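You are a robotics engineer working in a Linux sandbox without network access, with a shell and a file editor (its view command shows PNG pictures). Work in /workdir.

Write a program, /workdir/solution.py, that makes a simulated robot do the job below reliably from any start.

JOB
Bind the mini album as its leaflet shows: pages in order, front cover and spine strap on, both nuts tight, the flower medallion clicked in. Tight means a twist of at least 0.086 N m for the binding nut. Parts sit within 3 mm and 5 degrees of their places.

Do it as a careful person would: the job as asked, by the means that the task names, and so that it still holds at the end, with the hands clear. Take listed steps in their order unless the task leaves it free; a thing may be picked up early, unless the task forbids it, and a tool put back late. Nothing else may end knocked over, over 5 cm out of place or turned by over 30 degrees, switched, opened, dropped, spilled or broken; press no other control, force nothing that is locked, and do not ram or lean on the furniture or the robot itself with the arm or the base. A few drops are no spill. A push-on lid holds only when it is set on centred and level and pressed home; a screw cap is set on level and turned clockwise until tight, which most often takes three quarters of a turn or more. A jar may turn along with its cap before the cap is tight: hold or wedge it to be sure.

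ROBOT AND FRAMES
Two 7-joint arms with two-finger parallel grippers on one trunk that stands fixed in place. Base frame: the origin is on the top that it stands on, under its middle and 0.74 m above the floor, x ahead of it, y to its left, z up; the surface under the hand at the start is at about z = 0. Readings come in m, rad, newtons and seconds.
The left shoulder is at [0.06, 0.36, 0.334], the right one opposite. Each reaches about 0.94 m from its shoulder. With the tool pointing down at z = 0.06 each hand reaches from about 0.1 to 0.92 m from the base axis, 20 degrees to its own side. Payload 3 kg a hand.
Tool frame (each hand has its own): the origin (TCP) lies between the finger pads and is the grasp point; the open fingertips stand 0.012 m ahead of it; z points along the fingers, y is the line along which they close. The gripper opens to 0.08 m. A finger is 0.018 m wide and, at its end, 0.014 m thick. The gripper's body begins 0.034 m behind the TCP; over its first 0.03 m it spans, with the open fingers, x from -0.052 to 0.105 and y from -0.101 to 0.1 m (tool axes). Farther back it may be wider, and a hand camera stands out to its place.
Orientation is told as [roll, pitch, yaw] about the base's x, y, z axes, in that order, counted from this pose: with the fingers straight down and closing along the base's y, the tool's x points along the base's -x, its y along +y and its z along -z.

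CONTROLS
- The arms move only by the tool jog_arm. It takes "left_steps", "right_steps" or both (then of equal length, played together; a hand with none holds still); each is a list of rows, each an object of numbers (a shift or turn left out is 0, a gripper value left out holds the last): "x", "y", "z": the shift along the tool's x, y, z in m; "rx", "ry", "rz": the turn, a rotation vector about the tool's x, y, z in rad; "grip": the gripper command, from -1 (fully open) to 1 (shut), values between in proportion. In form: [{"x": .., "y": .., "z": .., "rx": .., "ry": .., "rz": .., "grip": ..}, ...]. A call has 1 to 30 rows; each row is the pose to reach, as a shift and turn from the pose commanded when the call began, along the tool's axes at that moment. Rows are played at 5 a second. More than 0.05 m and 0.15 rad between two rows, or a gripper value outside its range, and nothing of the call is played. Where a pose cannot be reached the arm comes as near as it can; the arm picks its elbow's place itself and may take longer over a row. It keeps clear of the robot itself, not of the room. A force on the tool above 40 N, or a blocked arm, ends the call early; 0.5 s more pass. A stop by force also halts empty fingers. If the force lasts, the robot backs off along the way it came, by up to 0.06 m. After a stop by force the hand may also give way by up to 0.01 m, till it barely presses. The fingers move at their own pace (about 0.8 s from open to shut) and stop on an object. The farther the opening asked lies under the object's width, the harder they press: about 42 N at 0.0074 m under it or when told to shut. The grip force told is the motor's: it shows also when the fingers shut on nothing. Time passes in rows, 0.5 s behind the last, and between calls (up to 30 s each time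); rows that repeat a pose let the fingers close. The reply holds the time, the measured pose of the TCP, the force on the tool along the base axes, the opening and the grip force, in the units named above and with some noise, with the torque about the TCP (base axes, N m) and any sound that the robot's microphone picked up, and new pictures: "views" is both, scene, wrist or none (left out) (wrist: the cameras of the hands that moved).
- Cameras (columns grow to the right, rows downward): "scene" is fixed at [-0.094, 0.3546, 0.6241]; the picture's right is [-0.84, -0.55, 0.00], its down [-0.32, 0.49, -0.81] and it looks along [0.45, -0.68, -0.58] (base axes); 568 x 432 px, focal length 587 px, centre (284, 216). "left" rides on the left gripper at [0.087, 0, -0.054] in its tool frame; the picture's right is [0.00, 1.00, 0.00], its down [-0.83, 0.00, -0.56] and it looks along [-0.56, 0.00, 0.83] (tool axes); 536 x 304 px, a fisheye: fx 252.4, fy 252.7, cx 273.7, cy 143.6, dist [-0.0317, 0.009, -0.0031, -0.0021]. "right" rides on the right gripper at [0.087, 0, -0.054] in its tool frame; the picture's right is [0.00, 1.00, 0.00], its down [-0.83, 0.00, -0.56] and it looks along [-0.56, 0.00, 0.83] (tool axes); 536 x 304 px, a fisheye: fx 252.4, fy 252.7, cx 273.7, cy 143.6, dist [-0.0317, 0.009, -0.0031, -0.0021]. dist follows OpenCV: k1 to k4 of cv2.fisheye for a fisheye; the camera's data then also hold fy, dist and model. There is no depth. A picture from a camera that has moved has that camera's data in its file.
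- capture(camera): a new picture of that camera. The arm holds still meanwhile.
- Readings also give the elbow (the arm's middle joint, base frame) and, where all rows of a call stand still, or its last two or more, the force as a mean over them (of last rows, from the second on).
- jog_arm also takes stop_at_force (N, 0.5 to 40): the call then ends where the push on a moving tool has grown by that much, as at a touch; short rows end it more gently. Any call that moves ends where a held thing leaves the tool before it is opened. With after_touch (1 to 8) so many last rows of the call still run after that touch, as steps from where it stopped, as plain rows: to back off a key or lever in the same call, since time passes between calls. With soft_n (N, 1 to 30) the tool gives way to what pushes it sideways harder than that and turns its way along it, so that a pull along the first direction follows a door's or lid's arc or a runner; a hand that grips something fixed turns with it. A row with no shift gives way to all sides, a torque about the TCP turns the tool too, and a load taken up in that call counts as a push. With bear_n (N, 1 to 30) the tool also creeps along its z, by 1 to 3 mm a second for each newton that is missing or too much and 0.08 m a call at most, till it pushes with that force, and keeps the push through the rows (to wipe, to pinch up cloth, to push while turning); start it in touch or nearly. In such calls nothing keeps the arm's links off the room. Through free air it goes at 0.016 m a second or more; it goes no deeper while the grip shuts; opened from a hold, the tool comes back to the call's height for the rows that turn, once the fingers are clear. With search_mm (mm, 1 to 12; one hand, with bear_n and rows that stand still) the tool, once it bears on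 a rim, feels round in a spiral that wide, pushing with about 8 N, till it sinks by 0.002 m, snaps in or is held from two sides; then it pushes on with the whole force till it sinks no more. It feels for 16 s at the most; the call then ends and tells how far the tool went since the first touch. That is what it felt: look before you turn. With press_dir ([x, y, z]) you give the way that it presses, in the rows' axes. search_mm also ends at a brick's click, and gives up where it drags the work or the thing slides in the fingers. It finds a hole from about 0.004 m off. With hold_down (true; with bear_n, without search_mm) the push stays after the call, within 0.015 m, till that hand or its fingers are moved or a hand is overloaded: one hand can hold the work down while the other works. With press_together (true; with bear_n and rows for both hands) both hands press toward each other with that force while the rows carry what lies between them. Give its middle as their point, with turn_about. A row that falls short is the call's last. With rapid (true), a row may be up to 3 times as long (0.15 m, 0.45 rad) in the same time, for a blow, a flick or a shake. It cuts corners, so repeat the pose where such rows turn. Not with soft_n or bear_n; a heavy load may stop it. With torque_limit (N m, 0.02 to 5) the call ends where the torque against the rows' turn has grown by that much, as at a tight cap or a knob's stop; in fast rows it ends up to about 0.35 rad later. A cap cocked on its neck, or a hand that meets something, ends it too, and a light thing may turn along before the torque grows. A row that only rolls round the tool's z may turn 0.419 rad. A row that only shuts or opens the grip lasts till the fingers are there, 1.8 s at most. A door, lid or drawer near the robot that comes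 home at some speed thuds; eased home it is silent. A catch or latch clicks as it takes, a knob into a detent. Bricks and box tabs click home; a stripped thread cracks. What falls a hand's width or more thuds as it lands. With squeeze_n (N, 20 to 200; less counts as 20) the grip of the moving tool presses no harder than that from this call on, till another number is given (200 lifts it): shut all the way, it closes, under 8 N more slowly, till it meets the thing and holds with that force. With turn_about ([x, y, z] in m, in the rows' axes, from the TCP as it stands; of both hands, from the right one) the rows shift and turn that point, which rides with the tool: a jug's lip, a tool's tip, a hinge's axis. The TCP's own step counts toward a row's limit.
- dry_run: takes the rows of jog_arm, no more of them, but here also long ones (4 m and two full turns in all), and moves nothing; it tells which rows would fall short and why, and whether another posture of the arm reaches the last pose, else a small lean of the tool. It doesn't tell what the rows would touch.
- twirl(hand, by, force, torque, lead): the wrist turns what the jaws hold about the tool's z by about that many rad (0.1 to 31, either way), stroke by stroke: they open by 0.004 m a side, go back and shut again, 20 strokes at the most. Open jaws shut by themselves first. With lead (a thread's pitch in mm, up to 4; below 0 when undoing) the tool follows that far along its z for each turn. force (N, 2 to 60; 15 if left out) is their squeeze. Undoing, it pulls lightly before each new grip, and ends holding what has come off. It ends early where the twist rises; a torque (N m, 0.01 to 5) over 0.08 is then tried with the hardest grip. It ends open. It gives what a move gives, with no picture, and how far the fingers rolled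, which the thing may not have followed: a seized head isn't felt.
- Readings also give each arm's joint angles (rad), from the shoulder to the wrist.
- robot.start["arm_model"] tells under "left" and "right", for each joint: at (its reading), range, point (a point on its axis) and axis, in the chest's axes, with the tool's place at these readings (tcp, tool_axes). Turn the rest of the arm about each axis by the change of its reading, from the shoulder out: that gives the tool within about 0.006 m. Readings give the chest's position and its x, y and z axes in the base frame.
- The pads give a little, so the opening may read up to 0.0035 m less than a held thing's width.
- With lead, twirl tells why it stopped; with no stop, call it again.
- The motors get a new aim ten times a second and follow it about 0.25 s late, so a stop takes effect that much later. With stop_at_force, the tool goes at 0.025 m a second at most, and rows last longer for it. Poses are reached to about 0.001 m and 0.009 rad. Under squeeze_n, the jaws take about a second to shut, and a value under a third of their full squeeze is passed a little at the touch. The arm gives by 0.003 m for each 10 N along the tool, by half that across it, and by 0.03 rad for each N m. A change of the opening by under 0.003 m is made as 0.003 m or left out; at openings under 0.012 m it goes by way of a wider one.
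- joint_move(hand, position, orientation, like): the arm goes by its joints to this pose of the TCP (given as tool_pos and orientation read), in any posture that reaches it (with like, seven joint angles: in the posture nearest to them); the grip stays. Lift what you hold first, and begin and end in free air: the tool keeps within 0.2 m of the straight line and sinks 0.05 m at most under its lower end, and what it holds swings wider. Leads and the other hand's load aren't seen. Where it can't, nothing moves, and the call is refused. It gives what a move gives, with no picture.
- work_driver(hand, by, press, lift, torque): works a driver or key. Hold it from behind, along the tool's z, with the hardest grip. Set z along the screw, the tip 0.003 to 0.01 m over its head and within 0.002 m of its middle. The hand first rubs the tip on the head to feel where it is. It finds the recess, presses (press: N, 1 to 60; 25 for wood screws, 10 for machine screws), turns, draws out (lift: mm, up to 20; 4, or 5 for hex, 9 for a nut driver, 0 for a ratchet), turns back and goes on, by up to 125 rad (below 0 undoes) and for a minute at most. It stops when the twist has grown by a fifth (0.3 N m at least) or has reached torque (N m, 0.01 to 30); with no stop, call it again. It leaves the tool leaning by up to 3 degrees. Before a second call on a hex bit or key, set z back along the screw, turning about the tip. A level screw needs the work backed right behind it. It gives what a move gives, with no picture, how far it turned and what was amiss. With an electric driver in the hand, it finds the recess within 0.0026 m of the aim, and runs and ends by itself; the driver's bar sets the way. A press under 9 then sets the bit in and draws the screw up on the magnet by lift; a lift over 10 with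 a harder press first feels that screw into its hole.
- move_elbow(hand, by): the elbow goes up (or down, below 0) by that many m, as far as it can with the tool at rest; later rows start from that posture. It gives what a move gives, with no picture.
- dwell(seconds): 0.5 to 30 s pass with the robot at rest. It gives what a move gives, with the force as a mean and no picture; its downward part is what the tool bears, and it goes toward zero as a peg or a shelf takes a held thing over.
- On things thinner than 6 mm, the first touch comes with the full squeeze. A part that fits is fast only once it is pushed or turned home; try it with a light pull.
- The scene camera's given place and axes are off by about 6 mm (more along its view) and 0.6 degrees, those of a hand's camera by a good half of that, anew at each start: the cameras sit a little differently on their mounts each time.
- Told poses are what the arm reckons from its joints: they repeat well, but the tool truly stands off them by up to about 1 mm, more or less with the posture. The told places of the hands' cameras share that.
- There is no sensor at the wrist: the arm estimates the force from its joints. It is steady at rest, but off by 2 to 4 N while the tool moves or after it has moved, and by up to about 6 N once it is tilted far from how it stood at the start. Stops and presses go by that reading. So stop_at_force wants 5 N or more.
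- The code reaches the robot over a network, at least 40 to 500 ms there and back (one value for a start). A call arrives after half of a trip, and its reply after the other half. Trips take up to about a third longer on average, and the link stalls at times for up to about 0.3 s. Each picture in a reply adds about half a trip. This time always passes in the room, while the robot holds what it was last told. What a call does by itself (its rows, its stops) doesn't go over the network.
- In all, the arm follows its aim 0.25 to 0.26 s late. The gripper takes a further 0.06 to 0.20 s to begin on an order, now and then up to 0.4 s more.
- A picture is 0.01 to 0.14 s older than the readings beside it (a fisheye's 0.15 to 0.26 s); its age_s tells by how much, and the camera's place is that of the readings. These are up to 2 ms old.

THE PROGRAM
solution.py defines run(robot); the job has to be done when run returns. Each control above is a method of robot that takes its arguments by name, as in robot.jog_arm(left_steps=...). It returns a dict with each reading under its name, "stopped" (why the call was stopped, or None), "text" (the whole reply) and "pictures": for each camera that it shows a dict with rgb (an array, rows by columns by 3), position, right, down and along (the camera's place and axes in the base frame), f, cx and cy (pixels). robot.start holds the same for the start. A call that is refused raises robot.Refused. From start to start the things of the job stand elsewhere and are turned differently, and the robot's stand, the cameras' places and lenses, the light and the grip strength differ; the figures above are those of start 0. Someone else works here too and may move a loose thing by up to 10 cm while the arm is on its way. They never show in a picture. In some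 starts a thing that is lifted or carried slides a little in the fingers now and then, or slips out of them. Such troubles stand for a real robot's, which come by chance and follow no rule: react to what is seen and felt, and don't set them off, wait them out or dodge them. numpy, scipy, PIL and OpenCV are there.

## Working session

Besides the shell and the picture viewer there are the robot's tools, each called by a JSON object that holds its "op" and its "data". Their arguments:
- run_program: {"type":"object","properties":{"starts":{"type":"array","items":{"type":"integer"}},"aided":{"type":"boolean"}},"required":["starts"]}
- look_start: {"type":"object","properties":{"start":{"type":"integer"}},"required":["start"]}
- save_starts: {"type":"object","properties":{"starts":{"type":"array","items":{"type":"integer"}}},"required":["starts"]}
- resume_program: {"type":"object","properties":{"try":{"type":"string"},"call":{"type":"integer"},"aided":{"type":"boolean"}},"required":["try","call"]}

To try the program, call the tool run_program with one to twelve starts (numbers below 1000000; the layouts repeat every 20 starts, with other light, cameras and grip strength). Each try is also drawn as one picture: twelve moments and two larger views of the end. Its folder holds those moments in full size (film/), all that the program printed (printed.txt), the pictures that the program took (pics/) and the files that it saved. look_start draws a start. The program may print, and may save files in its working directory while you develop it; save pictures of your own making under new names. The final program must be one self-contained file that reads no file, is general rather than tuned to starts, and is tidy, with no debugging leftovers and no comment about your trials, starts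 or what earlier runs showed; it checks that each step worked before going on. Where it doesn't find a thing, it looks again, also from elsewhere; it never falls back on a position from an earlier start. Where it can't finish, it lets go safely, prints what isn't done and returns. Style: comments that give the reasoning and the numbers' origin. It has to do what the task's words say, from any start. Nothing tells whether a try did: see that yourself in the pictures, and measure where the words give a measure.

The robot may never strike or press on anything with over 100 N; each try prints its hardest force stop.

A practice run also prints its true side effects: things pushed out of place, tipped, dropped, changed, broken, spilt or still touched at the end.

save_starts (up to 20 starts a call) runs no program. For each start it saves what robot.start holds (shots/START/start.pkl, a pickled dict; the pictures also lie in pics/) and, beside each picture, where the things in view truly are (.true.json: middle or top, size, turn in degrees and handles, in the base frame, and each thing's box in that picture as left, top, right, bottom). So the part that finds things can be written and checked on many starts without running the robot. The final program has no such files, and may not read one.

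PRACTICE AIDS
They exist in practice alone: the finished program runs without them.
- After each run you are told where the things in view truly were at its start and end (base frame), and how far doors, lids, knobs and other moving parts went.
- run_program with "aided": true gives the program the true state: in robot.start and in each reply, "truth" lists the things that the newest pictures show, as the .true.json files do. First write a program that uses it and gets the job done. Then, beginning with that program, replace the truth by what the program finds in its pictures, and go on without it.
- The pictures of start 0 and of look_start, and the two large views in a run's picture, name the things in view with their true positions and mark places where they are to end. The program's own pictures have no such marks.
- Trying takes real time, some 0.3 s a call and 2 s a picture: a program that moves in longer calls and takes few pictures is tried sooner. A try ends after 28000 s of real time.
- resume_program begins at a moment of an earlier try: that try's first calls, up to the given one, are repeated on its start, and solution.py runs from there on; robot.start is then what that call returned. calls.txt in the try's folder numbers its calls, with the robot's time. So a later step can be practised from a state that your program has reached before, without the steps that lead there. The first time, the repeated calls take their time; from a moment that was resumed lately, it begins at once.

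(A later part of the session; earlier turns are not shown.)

{"op": "run_program", "data": {"starts": [14,0,13,19,15,12,9,2,4,6,16,30], "aided": true}}

```text
start 14: the program ran to its end; ended at 592 s after 306 calls; force stops 0; side effects: none; picture: runs/038_start14/film.png
truly, at the start (base frame, m): album back cover middle [0.23, -0.324, 0.012], turned 176.0 degrees; album page middle [0.417, -0.516, 0.017], turned -93.0 degrees; album page middle [0.437, -0.165, 0.017], turned -93.0 degrees; album page middle [0.422, -0.428, 0.017], turned -93.0 degrees; album page middle [0.432, -0.252, 0.017], turned -93.0 degrees; album front cover middle [0.427, -0.34, 0.018], turned -93.0 degrees; spine strap middle [0.244, -0.139, 0.021], turned -63.0 degrees; binding nut middle [0.223, -0.507, 0.014], turned 168.0 degrees; binding nut middle [0.219, -0.536, 0.014], turned 76.0 degrees; flower medallion middle [0.267, -0.183, 0.02], turned -63.0 degrees; brush glue middle [0.445, -0.03, 0.068], turned -90.0 degrees; navy card back middle [0.452, 0.04, 0.019], turned -90.0 degrees; charm leaflet middle [0.634, 0.21, 0.133], turned -90.0 degrees; inked core middle [0.38, -0.03, 0.02], turned -90.0 degrees; picture disc middle [0.38, 0.04, 0.019], turned -90.0 degrees; right layer board middle [0.375, 0.005, 0.022], turned -90.0 degrees
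truly, at the end (base frame, m): album back cover middle [0.29, -0.324, 0.012], turned 176.0 degrees; album page middle [0.418, -0.517, 0.017], turned -94.0 degrees; album page middle [0.437, -0.165, 0.017], turned -93.0 degrees; album page middle [0.422, -0.428, 0.017], turned -93.0 degrees; album page middle [0.432, -0.252, 0.017], turned -93.0 degrees; album front cover middle [0.427, -0.34, 0.018], turned -93.0 degrees; spine strap middle [0.244, -0.139, 0.021], turned -63.0 degrees; binding nut middle [0.223, -0.507, 0.014], turned 168.0 degrees; binding nut middle [0.219, -0.536, 0.014], turned 76.0 degrees; flower medallion middle [0.267, -0.183, 0.02], turned -63.0 degrees
A step did not work out: the right hand did not get to [0.29, -0.32, 0.06, -1.64]
A step did not work out: the right hand did not get to [0.29, -0.32, 0.06, -1.63]
A step did not work out: the right hand did not get to [0.29, -0.32, 0.06, -1.64]
A step did not work out: the right hand did not get to [0.29, -0.32, 0.06, -1.64]
A step did not work out: the right hand did not get to [0.29, -0.32, 0.06, -1.63]
A step did not work out: the right hand did not get to [0.29, -0.32, 0.06, -1.64]
A step did not work out: the right hand did not get to [0.29, -0.32, 0.06, -1.64]
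Giving up, as seven attempts have failed. Not done: red page, green page, yellow page, purple page, front cover, spine strap, first nut, second nut, flower medallion

start 0: the program ran to its end; ended at 502 s after 274 calls; force stops 0; side effects: none; picture: runs/038_start0/film.png
truly, at the start (base frame, m): album back cover middle [0.261, -0.221, 0.012], turned 97.0 degrees; album page middle [0.434, -0.427, 0.017], turned -88.0 degrees; album page middle [0.425, -0.075, 0.017], turned -88.0 degrees; album page middle [0.432, -0.339, 0.017], turned -88.0 degrees; album page middle [0.427, -0.163, 0.017], turned -88.0 degrees; album front cover middle [0.429, -0.251, 0.018], turned -88.0 degrees; spine strap middle [0.203, -0.059, 0.021], turned -65.0 degrees; binding nut middle [0.224, -0.385, 0.014], turned 112.0 degrees; binding nut middle [0.225, -0.431, 0.014], turned 112.0 degrees; flower medallion middle [0.224, -0.105, 0.02], turned -65.0 degrees; album leaflet middle [0.617, -0.204, 0.133], turned -90.0 degrees; nut board middle [0.233, -0.408, 0.004], turned -68.0 degrees; brush glue middle [0.445, 0.07, 0.068], turned -90.0 degrees; page board middle [0.429, -0.251, 0.008], turned -88.0 degrees; navy card back middle [0.452, 0.14, 0.019], turned -90.0 degrees; inked core middle [0.38, 0.07, 0.02], turned -90.0 degrees
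truly, at the end (base frame, m): album back cover middle [0.26, -0.202, 0.012], turned 98.0 degrees; album page middle [0.433, -0.426, 0.017], turned -89.0 degrees; album page middle [0.425, -0.075, 0.017], turned -88.0 degrees; album page middle [0.432, -0.339, 0.017], turned -88.0 degrees; album page middle [0.427, -0.163, 0.017], turned -88.0 degrees; album front cover middle [0.429, -0.251, 0.018], turned -88.0 degrees; spine strap middle [0.203, -0.059, 0.021], turned -65.0 degrees; binding nut middle [0.224, -0.385, 0.014], turned 112.0 degrees; binding nut middle [0.225, -0.431, 0.014], turned 112.0 degrees; flower medallion middle [0.224, -0.105, 0.02], turned -65.0 degrees
A step did not work out: the right hand did not get to [0.25, -0.11, 0.06, -3.0]
A step did not work out: the right hand did not get to [0.25, -0.11, 0.06, -3.0]
A step did not work out: the right hand did not get to [0.25, -0.11, 0.06, -3.01]
A step did not work out: the right hand did not get to [0.25, -0.11, 0.06, -3.0]
A step did not work out: the right hand did not get to [0.25, -0.11, 0.06, -3.0]
A step did not work out: the right hand did not get to [0.25, -0.11, 0.06, -2.99]
A step did not work out: the right hand did not get to [0.25, -0.11, 0.07, -3.0]
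Giving up, as seven attempts have failed. Not done: red page, green page, yellow page, purple page, front cover, spine strap, first nut, second nut, flower medallion

start 13: the program ran to its end; ended at 1289 s after 766 calls; force stops 0; side effects: none; picture: runs/038_start13/film.png
truly, at the start (base frame, m): album back cover middle [0.179, -0.071, 0.012], turned 108.0 degrees; album page middle [0.382, -0.241, 0.017], turned -88.0 degrees; album page middle [0.372, 0.111, 0.017], turned -88.0 degrees; album page middle [0.379, -0.153, 0.017], turned -88.0 degrees; album page middle [0.375, 0.023, 0.017], turned -88.0 degrees; album front cover middle [0.377, -0.065, 0.018], turned -88.0 degrees; spine strap middle [0.203, 0.09, 0.021], turned -116.0 degrees; binding nut middle [0.143, -0.167, 0.014], turned 67.0 degrees; binding nut middle [0.11, -0.225, 0.014], turned 55.0 degrees; flower medallion middle [0.181, 0.046, 0.02], turned -116.0 degrees; brush glue middle [0.395, 0.22, 0.068], turned -90.0 degrees; album leaflet middle [0.568, -0.03, 0.133], turned -88.0 degrees; navy card back middle [0.402, 0.29, 0.019], turned -90.0 degrees; inked core middle [0.33, 0.22, 0.02], turned -90.0 degrees; right layer board middle [0.325, 0.255, 0.022], turned -90.0 degrees; charm leaflet middle [0.584, 0.46, 0.133], turned -90.0 degrees
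truly, at the end (base frame, m): album back cover middle [0.18, -0.083, 0.012], turned 107.0 degrees; album page middle [0.18, -0.083, 0.004], turned 107.0 degrees; album page middle [0.18, -0.083, 0.007], turned 107.0 degrees; album page middle [0.18, -0.083, 0.009], turned 107.0 degrees; album page middle [0.18, -0.083, 0.012], turned 107.0 degrees; album front cover middle [0.18, -0.083, 0.014], turned 107.0 degrees; spine strap middle [0.186, -0.103, 0.02], turned -73.0 degrees; binding nut middle [0.156, -0.112, 0.023], turned 57.0 degrees; binding nut middle [0.217, -0.093, 0.028], turned 58.0 degrees; flower medallion middle [0.181, 0.046, 0.02], turned -116.0 degrees; brush glue middle [0.395, 0.22, 0.068], turned -90.0 degrees
A step did not work out: the front cover lies beside its place
A step did not work out: the right hand did not get to [0.22, -0.09, 0.06, 0.3]
A step did not work out: the right hand did not get to [0.22, -0.09, 0.06, 0.3]
A step did not work out: the right hand did not get to [0.22, -0.09, 0.06, 0.3]
A step did not work out: the right hand did not get to [0.22, -0.09, 0.06, 0.3]
A step did not work out: the right hand did not get to [0.22, -0.09, 0.06, 0.3]
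A step did not work out: the right hand did not get to [0.22, -0.09, 0.06, 0.3]
A step did not work out: the right hand did not get to [0.22, -0.09, 0.06, 0.3]
Giving up, as seven attempts have failed. Not done: second nut, flower medallion

start 19: the program ran to its end; ended at 1071 s after 772 calls; force stops 0; side effects: pressed on wallx- with the arm or base; picture: runs/038_start19/film.png
truly, at the start (base frame, m): album back cover middle [0.159, -0.081, 0.012], turned -80.0 degrees; album page middle [0.313, -0.33, 0.017], turned -94.0 degrees; album page middle [0.339, 0.021, 0.017], turned -94.0 degrees; album page middle [0.32, -0.242, 0.017], turned -94.0 degrees; album page middle [0.333, -0.066, 0.017], turned -94.0 degrees; album front cover middle [0.326, -0.154, 0.018], turned -94.0 degrees; spine strap middle [0.17, 0.124, 0.021], turned -110.0 degrees; binding nut middle [0.123, -0.171, 0.014], turned 86.0 degrees; binding nut middle [0.119, -0.221, 0.014], turned 86.0 degrees; flower medallion middle [0.153, 0.077, 0.02], turned -110.0 degrees; album leaflet middle [0.515, -0.095, 0.133], turned -89.0 degrees; brush glue middle [0.345, 0.22, 0.068], turned -90.0 degrees; page board middle [0.326, -0.154, 0.008], turned -94.0 degrees; inked core middle [0.28, 0.22, 0.02], turned -90.0 degrees; navy card back middle [0.352, 0.29, 0.019], turned -90.0 degrees; right layer board middle [0.275, 0.255, 0.022], turned -90.0 degrees
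truly, at the end (base frame, m): album back cover middle [0.161, -0.173, 0.02], turned -58.0 degrees; album page middle [0.161, -0.173, 0.012], turned -58.0 degrees; album page middle [0.162, -0.173, 0.015], turned -58.0 degrees; album page middle [0.161, -0.173, 0.017], turned -58.0 degrees; album page middle [0.161, -0.173, 0.019], turned -58.0 degrees; album front cover middle [0.162, -0.173, 0.022], turned -58.0 degrees; spine strap middle [0.15, -0.155, 0.028], turned 122.0 degrees; binding nut middle [0.123, -0.172, 0.036], turned 120.0 degrees; binding nut middle [0.177, -0.138, 0.031], turned 87.0 degrees; flower medallion middle [0.153, 0.077, 0.02], turned -110.0 degrees; charm leaflet middle [0.534, 0.46, 0.133], turned -90.0 degrees; brush glue middle [0.345, 0.22, 0.068], turned -90.0 degrees
A step did not work out: the right hand does not reach the album
Skipping a viewpoint: the left hand did not get to [0.22, -0.12, 0.19, -2.7]
Skipping a viewpoint: the left hand did not get to [0.28, -0.1, 0.2, 0.0]
Skipping a viewpoint: the left hand did not get to [0.29, -0.15, 0.19, -1.5]
Skipping a viewpoint: the left hand did not get to [0.3, 0.06, 0.2, 0.0]
Skipping a viewpoint: the left hand did not get to [0.35, 0.0, 0.18, 0.0]
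Skipping a viewpoint: the left hand did not get to [0.29, -0.27, 0.2, 0.0]
Skipping a viewpoint: the left hand did not get to [0.35, -0.25, 0.18, 0.0]
A step did not work out: the binding nut does not go into its place
A step did not work out: the album is not where it was
A step did not work out: the album is not where it was
A step did not work out: the album is not where it was
A step did not work out: the album is not where it was
A step did not work out: the album is not where it was
A step did not work out: the album is not where it was
Giving up, as seven attempts have failed. Not done: second nut, flower medallion

start 15: the program ran to its end; ended at 1438 s after 818 calls; force stops 0; side effects: none; picture: runs/038_start15/film.png
truly, at the start (base frame, m): album back cover middle [0.292, -0.173, 0.012], turned -95.0 degrees; album page middle [0.436, -0.34, 0.017], turned -90.0 degrees; album page middle [0.438, 0.012, 0.017], turned -90.0 degrees; album page middle [0.436, -0.252, 0.017], turned -90.0 degrees; album page middle [0.437, -0.076, 0.017], turned -90.0 degrees; album front cover middle [0.437, -0.164, 0.018], turned -90.0 degrees; spine strap middle [0.153, -0.031, 0.021], turned -86.0 degrees; binding nut middle [0.197, -0.255, 0.014], turned 109.0 degrees; binding nut middle [0.204, -0.305, 0.014], turned 39.0 degrees; flower medallion middle [0.166, -0.071, 0.018], turned 80.0 degrees; album leaflet middle [0.613, -0.113, 0.133], turned -86.0 degrees; brush glue middle [0.445, 0.17, 0.068], turned -90.0 degrees; page board middle [0.437, -0.164, 0.008], turned -90.0 degrees; nut board middle [0.213, -0.297, 0.004], turned -65.0 degrees; inked core middle [0.38, 0.17, 0.02], turned -90.0 degrees; navy card back middle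 [0.452, 0.24, 0.019], turned -90.0 degrees
truly, at the end (base frame, m): album back cover middle [0.295, -0.178, 0.012], turned -95.0 degrees; album page middle [0.295, -0.177, 0.004], turned -95.0 degrees; album page middle [0.295, -0.177, 0.007], turned -95.0 degrees; album page middle [0.295, -0.177, 0.009], turned -95.0 degrees; album page middle [0.294, -0.177, 0.012], turned -95.0 degrees; album front cover middle [0.295, -0.177, 0.014], turned -95.0 degrees; spine strap middle [0.297, -0.157, 0.02], turned -95.0 degrees; binding nut middle [0.265, -0.154, 0.023], turned 87.0 degrees; binding nut middle [0.329, -0.159, 0.023], turned 26.0 degrees; flower medallion middle [0.294, -0.185, 0.02], turned -36.0 degrees
The album is bound.

start 12: the program ran to its end; ended at 1157 s after 789 calls; force stops 0; side effects: none; picture: runs/038_start12/film.png
truly, at the start (base frame, m): album back cover middle [0.128, -0.079, 0.012], turned 162.0 degrees; album page middle [0.323, -0.248, 0.017], turned -91.0 degrees; album page middle [0.331, 0.104, 0.017], turned -91.0 degrees; album page middle [0.325, -0.16, 0.017], turned -91.0 degrees; album page middle [0.329, 0.016, 0.017], turned -91.0 degrees; album front cover middle [0.327, -0.072, 0.018], turned -91.0 degrees; spine strap middle [0.188, 0.117, 0.021], turned -110.0 degrees; flower medallion middle [0.171, 0.07, 0.02], turned -110.0 degrees; brush glue middle [0.345, 0.22, 0.068], turned -90.0 degrees; album leaflet middle [0.501, -0.03, 0.133], turned -89.0 degrees; charm leaflet middle [0.534, 0.46, 0.133], turned -90.0 degrees; navy card back middle [0.352, 0.29, 0.019], turned -90.0 degrees; inked core middle [0.28, 0.22, 0.02], turned -90.0 degrees; page board middle [0.327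, -0.072, 0.008], turned -91.0 degrees; picture disc middle [0.28, 0.29, 0.019], turned -90.0 degrees; right layer board middle [0.275, 0.255, 0.022], turned -90.0 degrees
truly, at the end (base frame, m): album back cover middle [0.13, -0.071, 0.012], turned 166.0 degrees; album page middle [0.13, -0.07, 0.004], turned 165.0 degrees; album page middle [0.13, -0.071, 0.007], turned 165.0 degrees; album page middle [0.13, -0.071, 0.009], turned 166.0 degrees; album page middle [0.13, -0.071, 0.012], turned 166.0 degrees; album front cover middle [0.13, -0.07, 0.014], turned 166.0 degrees; spine strap middle [0.151, -0.076, 0.02], turned -14.0 degrees; binding nut middle [0.159, -0.045, 0.023], turned 4.0 degrees; binding nut middle [0.143, -0.107, 0.023], turned 89.0 degrees; flower medallion middle [0.123, -0.069, 0.02], turned -49.0 degrees; charm leaflet middle [0.534, 0.46, 0.133], turned -90.0 degrees; brush glue middle [0.345, 0.22, 0.068], turned -90.0 degrees
The album is bound.

start 9: the program ran to its end; ended at 455 s after 235 calls; force stops 4, the hardest at 129 N; side effects: none; picture: runs/038_start9/film.png
truly, at the start (base frame, m): album back cover middle [0.231, -0.104, 0.012], turned -17.0 degrees; album page middle [0.379, -0.292, 0.017], turned -92.0 degrees; album page middle [0.388, 0.06, 0.017], turned -92.0 degrees; album page middle [0.381, -0.204, 0.017], turned -92.0 degrees; album page middle [0.386, -0.028, 0.017], turned -92.0 degrees; album front cover middle [0.384, -0.116, 0.018], turned -92.0 degrees; spine strap middle [0.202, 0.106, 0.021], turned -116.0 degrees; binding nut middle [0.25, -0.224, 0.014], turned -42.0 degrees; binding nut middle [0.245, -0.305, 0.014], turned 10.0 degrees; flower medallion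 middle [0.18, 0.061, 0.02], turned -116.0 degrees; album leaflet middle [0.578, -0.15, 0.133], turned -88.0 degrees; brush glue middle [0.395, 0.22, 0.068], turned -90.0 degrees; page board middle [0.384, -0.116, 0.008], turned -92.0 degrees; navy card back middle [0.402, 0.29, 0.019], turned -90.0 degrees; inked core middle [0.33, 0.22, 0.02], turned -90.0 degrees; right layer board middle [0.325, 0.255, 0.022], turned -90.0 degrees
truly, at the end (base frame, m): album back cover middle [0.23, -0.114, 0.012], turned -12.0 degrees; album page middle [0.176, -0.081, 0.001], turned -11.0 degrees; album page middle [0.388, 0.06, 0.017], turned -92.0 degrees; album page middle [0.381, -0.204, 0.017], turned -92.0 degrees; album page middle [0.386, -0.028, 0.017], turned -92.0 degrees; album front cover middle [0.384, -0.116, 0.018], turned -92.0 degrees; spine strap middle [0.202, 0.106, 0.021], turned -116.0 degrees; binding nut middle [0.25, -0.224, 0.014], turned -42.0 degrees; binding nut middle [0.245, -0.305, 0.014], turned 10.0 degrees; flower medallion middle [0.18, 0.061, 0.02], turned -116.0 degrees; brush glue middle [0.395, 0.22, 0.068], turned -90.0 degrees
A step did not work out: the right hand did not get to [0.15, -0.06, 0.06, 1.28]
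A step did not work out: the red page lies beside its place
A step did not work out: the fingers missed the red page
A step did not work out: the fingers missed the red page
A step did not work out: the fingers missed the red page
A step did not work out: the fingers missed the red page
A step did not work out: the fingers missed the red page
Giving up, as seven attempts have failed. Not done: red page, green page, yellow page, purple page, front cover, spine strap, first nut, second nut, flower medallion

start 2: the program ran to its end; ended at 2635 s after 1737 calls; force stops 0; side effects: none; picture: runs/038_start2/film.png
truly, at the start (base frame, m): album back cover middle [0.163, -0.083, 0.012], turned -94.0 degrees; album page middle [0.308, -0.297, 0.017], turned -90.0 degrees; album page middle [0.308, 0.055, 0.017], turned -90.0 degrees; album page middle [0.308, -0.209, 0.017], turned -90.0 degrees; album page middle [0.308, -0.033, 0.017], turned -90.0 degrees; album front cover middle [0.308, -0.121, 0.018], turned -90.0 degrees; spine strap middle [0.163, 0.062, 0.021], turned -69.0 degrees; binding nut middle [0.105, -0.17, 0.014], turned 104.0 degrees; binding nut middle [0.117, -0.218, 0.014], turned 104.0 degrees; flower medallion middle [0.181, 0.016, 0.02], turned -69.0 degrees; album leaflet middle [0.512, -0.001, 0.133], turned -94.0 degrees; brush glue middle [0.345, 0.22, 0.068], turned -90.0 degrees; navy card back middle [0.352, 0.29, 0.019], turned -90.0 degrees; inked core middle [0.28, 0.22, 0.02], turned -90.0 degrees; charm leaflet middle [0.534, 0.46, 0.133], turned -90.0 degrees; right layer board middle [0.275, 0.255, 0.022], turned -90.0 degrees
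truly, at the end (base frame, m): album back cover middle [0.151, -0.234, 0.02], turned -76.0 degrees; album page middle [0.152, -0.235, 0.012], turned -75.0 degrees; album page middle [0.152, -0.235, 0.015], turned -75.0 degrees; album page middle [0.152, -0.234, 0.017], turned -76.0 degrees; album page middle [0.151, -0.234, 0.019], turned -76.0 degrees; album front cover middle [0.151, -0.234, 0.022], turned -76.0 degrees; spine strap middle [0.145, -0.214, 0.028], turned -76.0 degrees; binding nut middle [0.177, -0.206, 0.031], turned 114.0 degrees; binding nut middle [0.115, -0.222, 0.036], turned 105.0 degrees; flower medallion middle [0.181, 0.016, 0.02], turned -69.0 degrees; charm leaflet middle [0.534, 0.46, 0.133], turned -90.0 degrees; brush glue middle [0.345, 0.22, 0.068], turned -90.0 degrees
A step did not work out: the binding nut does not go into its place
The album's top card is hidden.
A step did not work out: the binding nut is not to be found
The album's top card is hidden.
A step did not work out: the left hand did not get to [0.11, -0.23, 0.07, -2.62]
The album's top card is hidden.
A step did not work out: the binding nut is not to be found
The album's top card is hidden.
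A step did not work out: the binding nut is not to be found
The album's top card is hidden.
A step did not work out: the binding nut is not to be found
The album's top card is hidden.
A step did not work out: the left hand did not get to [0.17, -0.2, 0.06, -1.05]
Giving up, as seven attempts have failed. Not done: second nut, flower medallion

start 4: the program ran to its end; ended at 1336 s after 855 calls; force stops 0; side effects: none; picture: runs/038_start4/film.png
truly, at the start (base frame, m): album back cover middle [0.245, -0.128, 0.012], turned -77.0 degrees; album page middle [0.441, -0.337, 0.017], turned -87.0 degrees; album page middle [0.425, 0.015, 0.017], turned -87.0 degrees; album page middle [0.437, -0.249, 0.017], turned -87.0 degrees; album page middle [0.429, -0.073, 0.017], turned -87.0 degrees; album front cover middle [0.433, -0.161, 0.018], turned -87.0 degrees; spine strap middle [0.162, 0.034, 0.021], turned -62.0 degrees; binding nut middle [0.292, -0.248, 0.014], turned 91.0 degrees; binding nut middle [0.293, -0.298, 0.014], turned 91.0 degrees; flower medallion middle [0.186, -0.01, 0.02], turned -62.0 degrees; album leaflet middle [0.613, -0.053, 0.133], turned -89.0 degrees; brush glue middle [0.445, 0.17, 0.068], turned -90.0 degrees; nut board middle [0.292, -0.273, 0.004], turned -89.0 degrees; page board middle [0.433, -0.161, 0.008], turned -87.0 degrees; inked core middle [0.38, 0.17, 0.02], turned -90.0 degrees; navy card back middle [0.452, 0.24, 0.019], turned -90.0 degrees
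truly, at the end (base frame, m): album back cover middle [0.235, -0.132, 0.012], turned -78.0 degrees; album page middle [0.236, -0.131, 0.004], turned -78.0 degrees; album page middle [0.236, -0.132, 0.007], turned -78.0 degrees; album page middle [0.235, -0.132, 0.009], turned -78.0 degrees; album page middle [0.235, -0.131, 0.012], turned -78.0 degrees; album front cover middle [0.235, -0.131, 0.014], turned -78.0 degrees; spine strap middle [0.23, -0.111, 0.02], turned -78.0 degrees; binding nut middle [0.262, -0.105, 0.023], turned 81.0 degrees; binding nut middle [0.2, -0.118, 0.023], turned 71.0 degrees; flower medallion middle [0.237, -0.139, 0.02], turned -126.0 degrees
A step did not work out: the right hand did not get to [0.26, -0.13, 0.06, 0.23]
The album is bound.

start 6: the program ran to its end; ended at 1160 s after 809 calls; force stops 0; side effects: none; picture: runs/038_start6/film.png
truly, at the start (base frame, m): album back cover middle [0.201, -0.082, 0.012], turned -61.0 degrees; album page middle [0.387, -0.287, 0.017], turned -88.0 degrees; album page middle [0.376, 0.065, 0.017], turned -88.0 degrees; album page middle [0.384, -0.199, 0.017], turned -88.0 degrees; album page middle [0.379, -0.023, 0.017], turned -88.0 degrees; album front cover middle [0.381, -0.111, 0.018], turned -88.0 degrees; spine strap middle [0.222, 0.081, 0.021], turned -100.0 degrees; binding nut middle [0.21, -0.233, 0.014], turned 66.0 degrees; binding nut middle [0.19, -0.278, 0.014], turned 66.0 degrees; flower medallion middle [0.213, 0.032, 0.02], turned -100.0 degrees; album leaflet middle [0.57, -0.042, 0.133], turned -87.0 degrees; brush glue middle [0.395, 0.22, 0.068], turned -90.0 degrees; page board middle [0.381, -0.111, 0.008], turned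 -88.0 degrees; navy card back middle [0.402, 0.29, 0.019], turned -90.0 degrees; inked core middle [0.33, 0.22, 0.02], turned -90.0 degrees; right layer board middle [0.325, 0.255, 0.022], turned -90.0 degrees
truly, at the end (base frame, m): album back cover middle [0.201, -0.086, 0.012], turned -61.0 degrees; album page middle [0.2, -0.086, 0.004], turned -61.0 degrees; album page middle [0.201, -0.086, 0.007], turned -61.0 degrees; album page middle [0.2, -0.086, 0.009], turned -61.0 degrees; album page middle [0.2, -0.086, 0.012], turned -61.0 degrees; album front cover middle [0.2, -0.086, 0.014], turned -61.0 degrees; spine strap middle [0.19, -0.067, 0.02], turned -61.0 degrees; binding nut middle [0.218, -0.052, 0.023], turned 51.0 degrees; binding nut middle [0.162, -0.083, 0.023], turned 51.0 degrees; flower medallion middle [0.204, -0.093, 0.02], turned -131.0 degrees; brush glue middle [0.395, 0.22, 0.068], turned -90.0 degrees
The album is bound.

start 16: the program ran to its end; ended at 1324 s after 883 calls; force stops 0; side effects: none; picture: runs/038_start16/film.png
truly, at the start (base frame, m): album back cover middle [0.278, -0.112, 0.012], turned -99.0 degrees; album page middle [0.444, -0.34, 0.017], turned -86.0 degrees; album page middle [0.418, 0.011, 0.017], turned -86.0 degrees; album page middle [0.438, -0.252, 0.017], turned -86.0 degrees; album page middle [0.425, -0.076, 0.017], turned -86.0 degrees; album front cover middle [0.431, -0.164, 0.018], turned -86.0 degrees; spine strap middle [0.247, 0.048, 0.021], turned -86.0 degrees; binding nut middle [0.3, -0.232, 0.014], turned 66.0 degrees; binding nut middle [0.28, -0.277, 0.014], turned 66.0 degrees; flower medallion middle [0.243, -0.015, 0.017], turned -27.0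 degrees; album leaflet middle [0.63, -0.045, 0.133], turned -91.0 degrees; brush glue middle [0.445, 0.17, 0.068], turned -90.0 degrees; navy card back middle [0.452, 0.24, 0.019], turned -90.0 degrees; inked core middle [0.38, 0.17, 0.02], turned -90.0 degrees; page board middle [0.431, -0.164, 0.008], turned -86.0 degrees; nut board middle [0.29, -0.255, 0.004], turned -114.0 degrees
truly, at the end (base frame, m): album back cover middle [0.272, -0.112, 0.012], turned -96.0 degrees; album page middle [0.273, -0.112, 0.004], turned -96.0 degrees; album page middle [0.273, -0.112, 0.007], turned -96.0 degrees; album page middle [0.273, -0.112, 0.009], turned -96.0 degrees; album page middle [0.273, -0.112, 0.012], turned -96.0 degrees; album front cover middle [0.272, -0.112, 0.014], turned -96.0 degrees; spine strap middle [0.274, -0.091, 0.02], turned -96.0 degrees; binding nut middle [0.306, -0.095, 0.023], turned 90.0 degrees; binding nut middle [0.243, -0.088, 0.023], turned 95.0 degrees; flower medallion middle [0.271, -0.12, 0.02], turned -12.0 degrees
The album is bound.

start 30: the program ran to its end; ended at 1144 s after 812 calls; force stops 0; side effects: none; picture: runs/038_start30/film.png
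truly, at the start (base frame, m): album back cover middle [0.259, -0.169, 0.012], turned -88.0 degrees; album page middle [0.409, -0.333, 0.017], turned -90.0 degrees; album page middle [0.409, 0.019, 0.017], turned -90.0 degrees; album page middle [0.409, -0.245, 0.017], turned -90.0 degrees; album page middle [0.409, -0.069, 0.017], turned -90.0 degrees; album front cover middle [0.409, -0.157, 0.018], turned -90.0 degrees; spine strap middle [0.263, -0.023, 0.021], turned -69.0 degrees; binding nut middle [0.214, -0.291, 0.014], turned 121.0 degrees; binding nut middle [0.24, -0.334, 0.014], turned 121.0 degrees; flower medallion middle [0.281, -0.07, 0.02], turned -69.0 degrees; brush glue middle [0.445, 0.12, 0.068], turned -90.0 degrees; navy card back middle [0.452, 0.19, 0.019], turned -90.0 degrees; album leaflet middle [0.609, -0.24, 0.133], turned -87.0 degrees; charm leaflet middle [0.634, 0.36, 0.133], turned -90.0 degrees; inked core middle [0.38, 0.12, 0.02], turned -90.0 degrees; nut board middle [0.227, -0.313, 0.004], turned -59.0 degrees
truly, at the end (base frame, m): album back cover middle [0.254, -0.172, 0.012], turned -89.0 degrees; album page middle [0.254, -0.172, 0.004], turned -89.0 degrees; album page middle [0.254, -0.172, 0.007], turned -89.0 degrees; album page middle [0.254, -0.172, 0.009], turned -89.0 degrees; album page middle [0.254, -0.172, 0.012], turned -89.0 degrees; album front cover middle [0.254, -0.172, 0.014], turned -88.0 degrees; spine strap middle [0.253, -0.151, 0.02], turned -88.0 degrees; binding nut middle [0.222, -0.152, 0.023], turned 110.0 degrees; binding nut middle [0.286, -0.15, 0.023], turned 112.0 degrees; flower medallion middle [0.255, -0.18, 0.02], turned -142.0 degrees
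The album is bound.
```

```bash
cd /workdir; awk '/CHECKPOINT survey/,0' runs/038_start9/log.txt | cut -c1-260 | head -70; grep -n "" runs/038_start9/printed.txt | head -20
```

```text
CHECKPOINT survey 138.3
survey
  v012 t145 right [374.6, -292.5, 65.5, -29.0, -12.0, -5.0] q3 0.31 open 0.0719 F [-1.0, -0.9, 0.2] Mz -0.02 g 0.0
sight red page [379.3, -291.9, 18.3, -26.6, -6.1, -2.1]
close_in red page ('right', [0.0, 0.0], [379.3, -291.9, 18.3, -26.6, 0.0, 0.0], ('T', [379.0, -292.0, 17.0], -35, 0, [16.0, 19.0]))
  v013 t159 right [375.8, -291.8, 26.2, -32.0, -5.0, -3.0] q3 -0.04 open 0.0572 F [0.1, -0.8, 1.9] Mz 0.06 g 17.8
see_load red page held [3.4, -0.1, -7.9, 0.2, -1.6, 2.1] at [379.3, -292.0, 18.3, -31.8, -6.6, -0.9] share 0.95 ('T', [379.0, -292.0, 17.0], -35, 0, [16.0, 19.0])
  JOG False row 17 (right hand): the held thing left the tool; the comm [148.8, -60.4, 65.0, 1281.5, 0.0, 0.0] [151.6, -61.4, 65.6, 1248.0, -2.0, 0.0] [-0.7, -0.5, 0.0] []
PRINT A step did not work out: the right hand did not get to [0.15, -0.06, 0.06, 1.28]
  v014 t189 left [219.9, -121.1, 190.6, -2705.0, 204.0, 7.0] q3 0.68 open 0.0801 F [-0.2, 1.4, -0.5] Mz -0.03 g 0.0
see_album [229.5, -104.6, 1281.3] share 0.97 ('T', [231.0, -104.0, 12.0], 1274, 0, [0.0, 24.0])
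  v015 t196 left [152.1, -63.3, 65.0, -1897.0, 0.0, 7.0] q3 0.52 open 0.0719 F [0.2, 1.1, 1.1] Mz 0.04 g 0.0
sight red page [169.0, -64.8, 2.7, 1107.3, -0.0, -0.8]
  v016 t201 left [167.6, -69.9, 65.0, -2034.0, 0.0, 7.0] q3 0.53 open 0.0719 F [-2.2, 0.1, 0.0] Mz -0.07 g 0.0
sight red page [168.9, -64.8, 2.8, 1107.9, -3.0, 0.0]
close_in red page ('left', [3141.6, 0.0], [168.9, -64.8, 2.8, 1107.9, 0.0, 0.0], ('T', [169.0, -65.0, 1.0], 1100, 0, [0.0, 3.0]))
  JOG False row 1 (left hand): the force on the tool passed its limit a [166.5, -67.0, 12.3, -2034.9, 6.0, -7.0] [168.4, -70.1, 14.5, -2039.0, 6.0, 0.0] [-1.6, 1.7, 1.1] []
  v017 t215 left [168.4, -70.1, 14.6, -2037.0, 6.0, 0.0] q3 0.36 open 0.0572 F [-1.4, 2.1, 0.7] Mz 0.02 g 0.1
see_load red page held [-3.8, -5.7, -12.2, -3105.0, 7.5, -1.6] at [165.1, -64.1, 2.5, 1141.2, 1.5, -1.8] share 0.88 ('T', [165.0, -64.0, 1.0], 1134, 0, [0.0, 3.0])
  v018 t224 left [307.7, -151.3, 65.6, -1897.0, -4.0, 3.0] q3 0.47 open 0.0572 F [-0.8, 1.2, -0.4] Mz 0.04 g 0.0
see_album [223.1, -103.1, 1271.3] share 0.93 ('T', [224.0, -103.0, 12.0], 1274, 0, [0.0, 24.0])
see_load red page held [-3.8, -5.7, -12.2, -3105.0, 7.5, -1.6] at [303.6, -145.9, 53.4, 1281.1, 11.6, -4.5] share 0.28 ('T', [381.0, -204.0, 17.0], -35, 0, [16.0, 19.0])
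  v019 t231 left [226.5, -107.8, 53.9, -1904.0, 4.0, 5.0] q3 0.47 open 0.0572 F [-0.1, 1.0, 0.2] Mz 0.12 g 0.1
see_load red page held [-3.8, -5.7, -12.2, -3105.0, 7.5, -1.6] at [222.4, -102.3, 41.7, 1274.1, 3.7, -6.7] share 0.25 ('T', [165.0, -64.0, 1.0], 1134, 0, [0.0, 3.0])
  v020 t241 left [227.3, -108.7, 33.7, -1904.0, 8.0, -5.0] q3 0.43 open 0.0572 F [-1.2, 0.5, 0.3] Mz 0.26 g 0.1
see_load red page held [-3.8, -5.7, -12.2, -3105.0, 7.5, -1.6] at [223.1, -103.1, 21.6, 1274.2, -0.7, 3.1] share 0.33 ('T', [165.0, -64.0, 1.0], 1134, 0, [0.0, 3.0])
  v021 t253 left [227.2, -109.0, 21.1, -1904.0, 8.0, -5.0] q3 0.40 open 0.0572 F [-0.6, -1.4, -0.1] Mz 0.25 g 0.1
see_load red page held [5.7, -4.5, -17.5, -3115.6, -7.7, 23.3] at [221.0, -112.7, 3.6, 1263.6, -15.8, 28.1] share 0.40 ('T', [165.0, -64.0, 1.0], 1134, 0, [0.0, 3.0])
  v022 t264 left [219.6, -115.9, 65.0, -1876.0, -5.0, 5.0] q3 0.49 open 0.0722 F [-0.1, 0.0, -0.1] Mz 0.06 g 0.1
sight red page [164.8, -64.3, 2.2, 1141.8, 1.8, -4.5]
  v023 t269 left [163.0, -67.3, 64.2, -1991.0, 0.0, 7.0] q3 0.53 open 0.0722 F [-0.3, -0.6, -0.4] Mz 0.05 g 0.1
sight red page [165.1, -64.1, 2.2, 1141.3, 2.6, 0.2]
close_in red page ('left', [3141.6, 0.0], [165.1, -64.1, 2.2, 1141.3, 0.0, 0.0], ('T', [165.0, -64.0, 1.0], 1134, 0, [0.0, 3.0]))
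PRINT A step did not work out: the red page lies beside its place
  v024 t278 left [219.4, -119.1, 189.7, -2696.0, 204.0, 0.0] q3 0.80 open 0.0801 F [-1.2, 1.3, 0.4] Mz -0.13 g 0.1
see_album [222.8, -103.0, 1271.7] share 0.97 ('T', [224.0, -103.0, 12.0], 1274, 0, [0.0, 24.0])
  v025 t284 left [162.6, -67.0, 64.9, -1999.0, -2.0, 0.0] q3 0.59 open 0.073 F [-0.6, 0.2, 0.2] Mz 0.04 g 0.0
sight red page [165.0, -64.0, 2.4, 1142.0, -0.7, -1.1]
close_in red page ('left', [3141.6, 0.0], [165.0, -64.0, 2.4, 1142.0, 0.0, 0.0], ('T', [165.0, -64.0, 1.0], 1134, 0, [0.0, 3.0]))
  JOG False row 4 (left hand): the force on the tool changed by as much [163.5, -67.9, 12.7, -2001.2, 6.0, 0.0] [163.9, -67.5, 14.8, -1999.0, -2.0, 2.0] [0.3, 0.7, 0.7] []
PRINT A step did not work out: the fingers missed the red page
  v026 t312 left [220.5, -119.7, 189.7, -2697.0, 201.0, -2.0] q3 0.88 open 0.0796 F [-1.3, 0.4, -0.2] Mz -0.04 g 0.0
see_album [225.7, -104.3, 1272.3] share 0.97 ('T', [227.0, -104.0, 12.0], 1274, 0, [0.0, 24.0])
  v027 t319 left [163.7, -67.2, 64.5, -1995.0, 0.0, 5.0] q3 0.62 open 0.0717 F [-0.6, -0.8, 0.4] Mz 0.18 g 0.1
sight red page [165.1, -64.2, 2.5, 1141.5, 0.8, 1.0]
close_in red page ('left', [3141.6, 0.0], [165.1, -64.2, 2.5, 1141.5, 0.0, 0.0], ('T', [165.0, -64.0, 1.0], 1134, 0, [0.0, 3.0]))
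  JOG False row 2 (left hand): the force on the tool passed its limit a [163.1, -67.8, 12.6, -1997.5, 6.0, 0.0] [162.6, -66.9, 14.3, -1995.0, 5.0, -4.0] [-1.4, 0.4, 0.4] []
PRINT A step did not work out: the fingers missed the red page
  v028 t347 left [219.6, -119.4, 190.0, -2702.0, 204.0, 4.0] q3 0.96 open 0.0796 F [-1.1, 0.5, -1.3] Mz -0.13 g 0.1
see_album [229.3, -110.3, 1138.6] share 0.95 ('T', [230.0, -110.0, 12.0], 1134, 0, [0.0, 24.0])
  v029 t354 left [163.2, -67.9, 64.5, -2002.0, -2.0, 7.0] q3 0.66 open 0.0715 F [-0.7, 0.2, 0.9] Mz 0.31 g 0.3
sight red page [167.4, -69.6, 2.6, 1259.3, -2.4, 0.0]
close_in red page ('left', [3141.6, 0.0], [167.4, -69.6, 2.6, 1259.3, 0.0, 0.0], ('T', [168.0, -70.0, 1.0], 1257, 0, [0.0, 3.0]))
  JOG False row 1 (left hand): the force on the tool passed its limit a [166.3, -73.3, 12.5, -1886.2, 4.0, -0.0] [166.5, -73.1, 14.3, -1890.0, 3.0, -4.0] [-0.4, -0.7, 0.9] []
PRINT A step did not work out: the fingers missed the red page
  v030 t381 left [219.7, -119.6, 190.2, -2697.0, 203.0, 2.0] q3 0.99 open 0.0796 F [-1.3, 0.3, -0.9] Mz -0.03 g 0.1
see_album [239.1, -116.5, 1401.3] share 0.97 ('T', [240.0, -116.0, 12.0], 1396, 0, [0.0, 24.0])
  v031 t388 left [165.7, -73.6, 64.9, -1885.0, 3.0, 5.0] q3 0.68 open 0.0717 F [0.6, -0.2, -0.2] Mz 0.02 g 0.0
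sight red page [175.5, -73.9, 2.5, 1148.8, 0.2, -2.0]
close_in red page ('left', [3141.6, 0.0], [175.5, -73.9, 2.5, 1148.8, 0.0, 0.0], ('T', [176.0, -74.0, 1.0], 1152, 0, [0.0, 3.0]))
  JOG False row 1 (left hand): the force on the tool passed its limit a [173.5, -77.2, 12.2, -1997.2, -0.0, -1.0] [173.9, -78.1, 14.6, -2000.0, 2.0, 4.0] [-0.8, 0.1, -0.1] []
PRINT A step did not work out: the fingers missed the red page
  v032 t414 left [219.8, -119.0, 189.8, -2698.0, 201.0, 0.0] q3 1.07 open 0.0801 F [-0.6, 0.8, -1.9] Mz -0.01 g 0.1
see_album [229.1, -114.4, 1362.7] share 0.95 ('T', [230.0, -114.0, 12.0], 1361, 0, [0.0, 24.0])
  v033 t421 left [173.3, -76.7, 65.0, -1997.0, 0.0, 4.0] q3 0.72 open 0.073 F [0.2, -0.2, 0.3] Mz -0.14 g 0.0
sight red page [176.8, -80.6, 2.6, 1365.1, -0.6, -1.0]
  v034 t426 left [175.8, -83.5, 64.6, -1780.0, 2.0, 2.0] q3 0.68 open 0.073 F [-1.3, 0.2, 0.1] Mz 0.08 g 0.1
sight red page [177.1, -80.8, 2.5, 1364.0, -2.0, 0.6]
close_in red page ('left', [3141.6, 0.0], [177.1, -80.8, 2.5, 1364.0, 0.0, 0.0], ('T', [177.0, -81.0, 1.0], 1361, 0, [0.0, 3.0]))
  JOG False row 3 (left hand): the force on the tool changed by as much [176.3, -84.8, 11.8, -1772.3, -3.0, 0.0] [176.8, -85.2, 14.9, -1780.0, -1.0, -5.0] [-0.4, -0.4, -0.2] []
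1:A step did not work out: the right hand did not get to [0.15, -0.06, 0.06, 1.28]
2:A step did not work out: the red page lies beside its place
3:A step did not work out: the fingers missed the red page
4:A step did not work out: the fingers missed the red page
5:A step did not work out: the fingers missed the red page
6:A step did not work out: the fingers missed the red page
7:A step did not work out: the fingers missed the red page
8:Giving up, as seven attempts have failed. Not done: red page, green page, yellow page, purple page, front cover, spine strap, first nut, second nut, flower medallion
```

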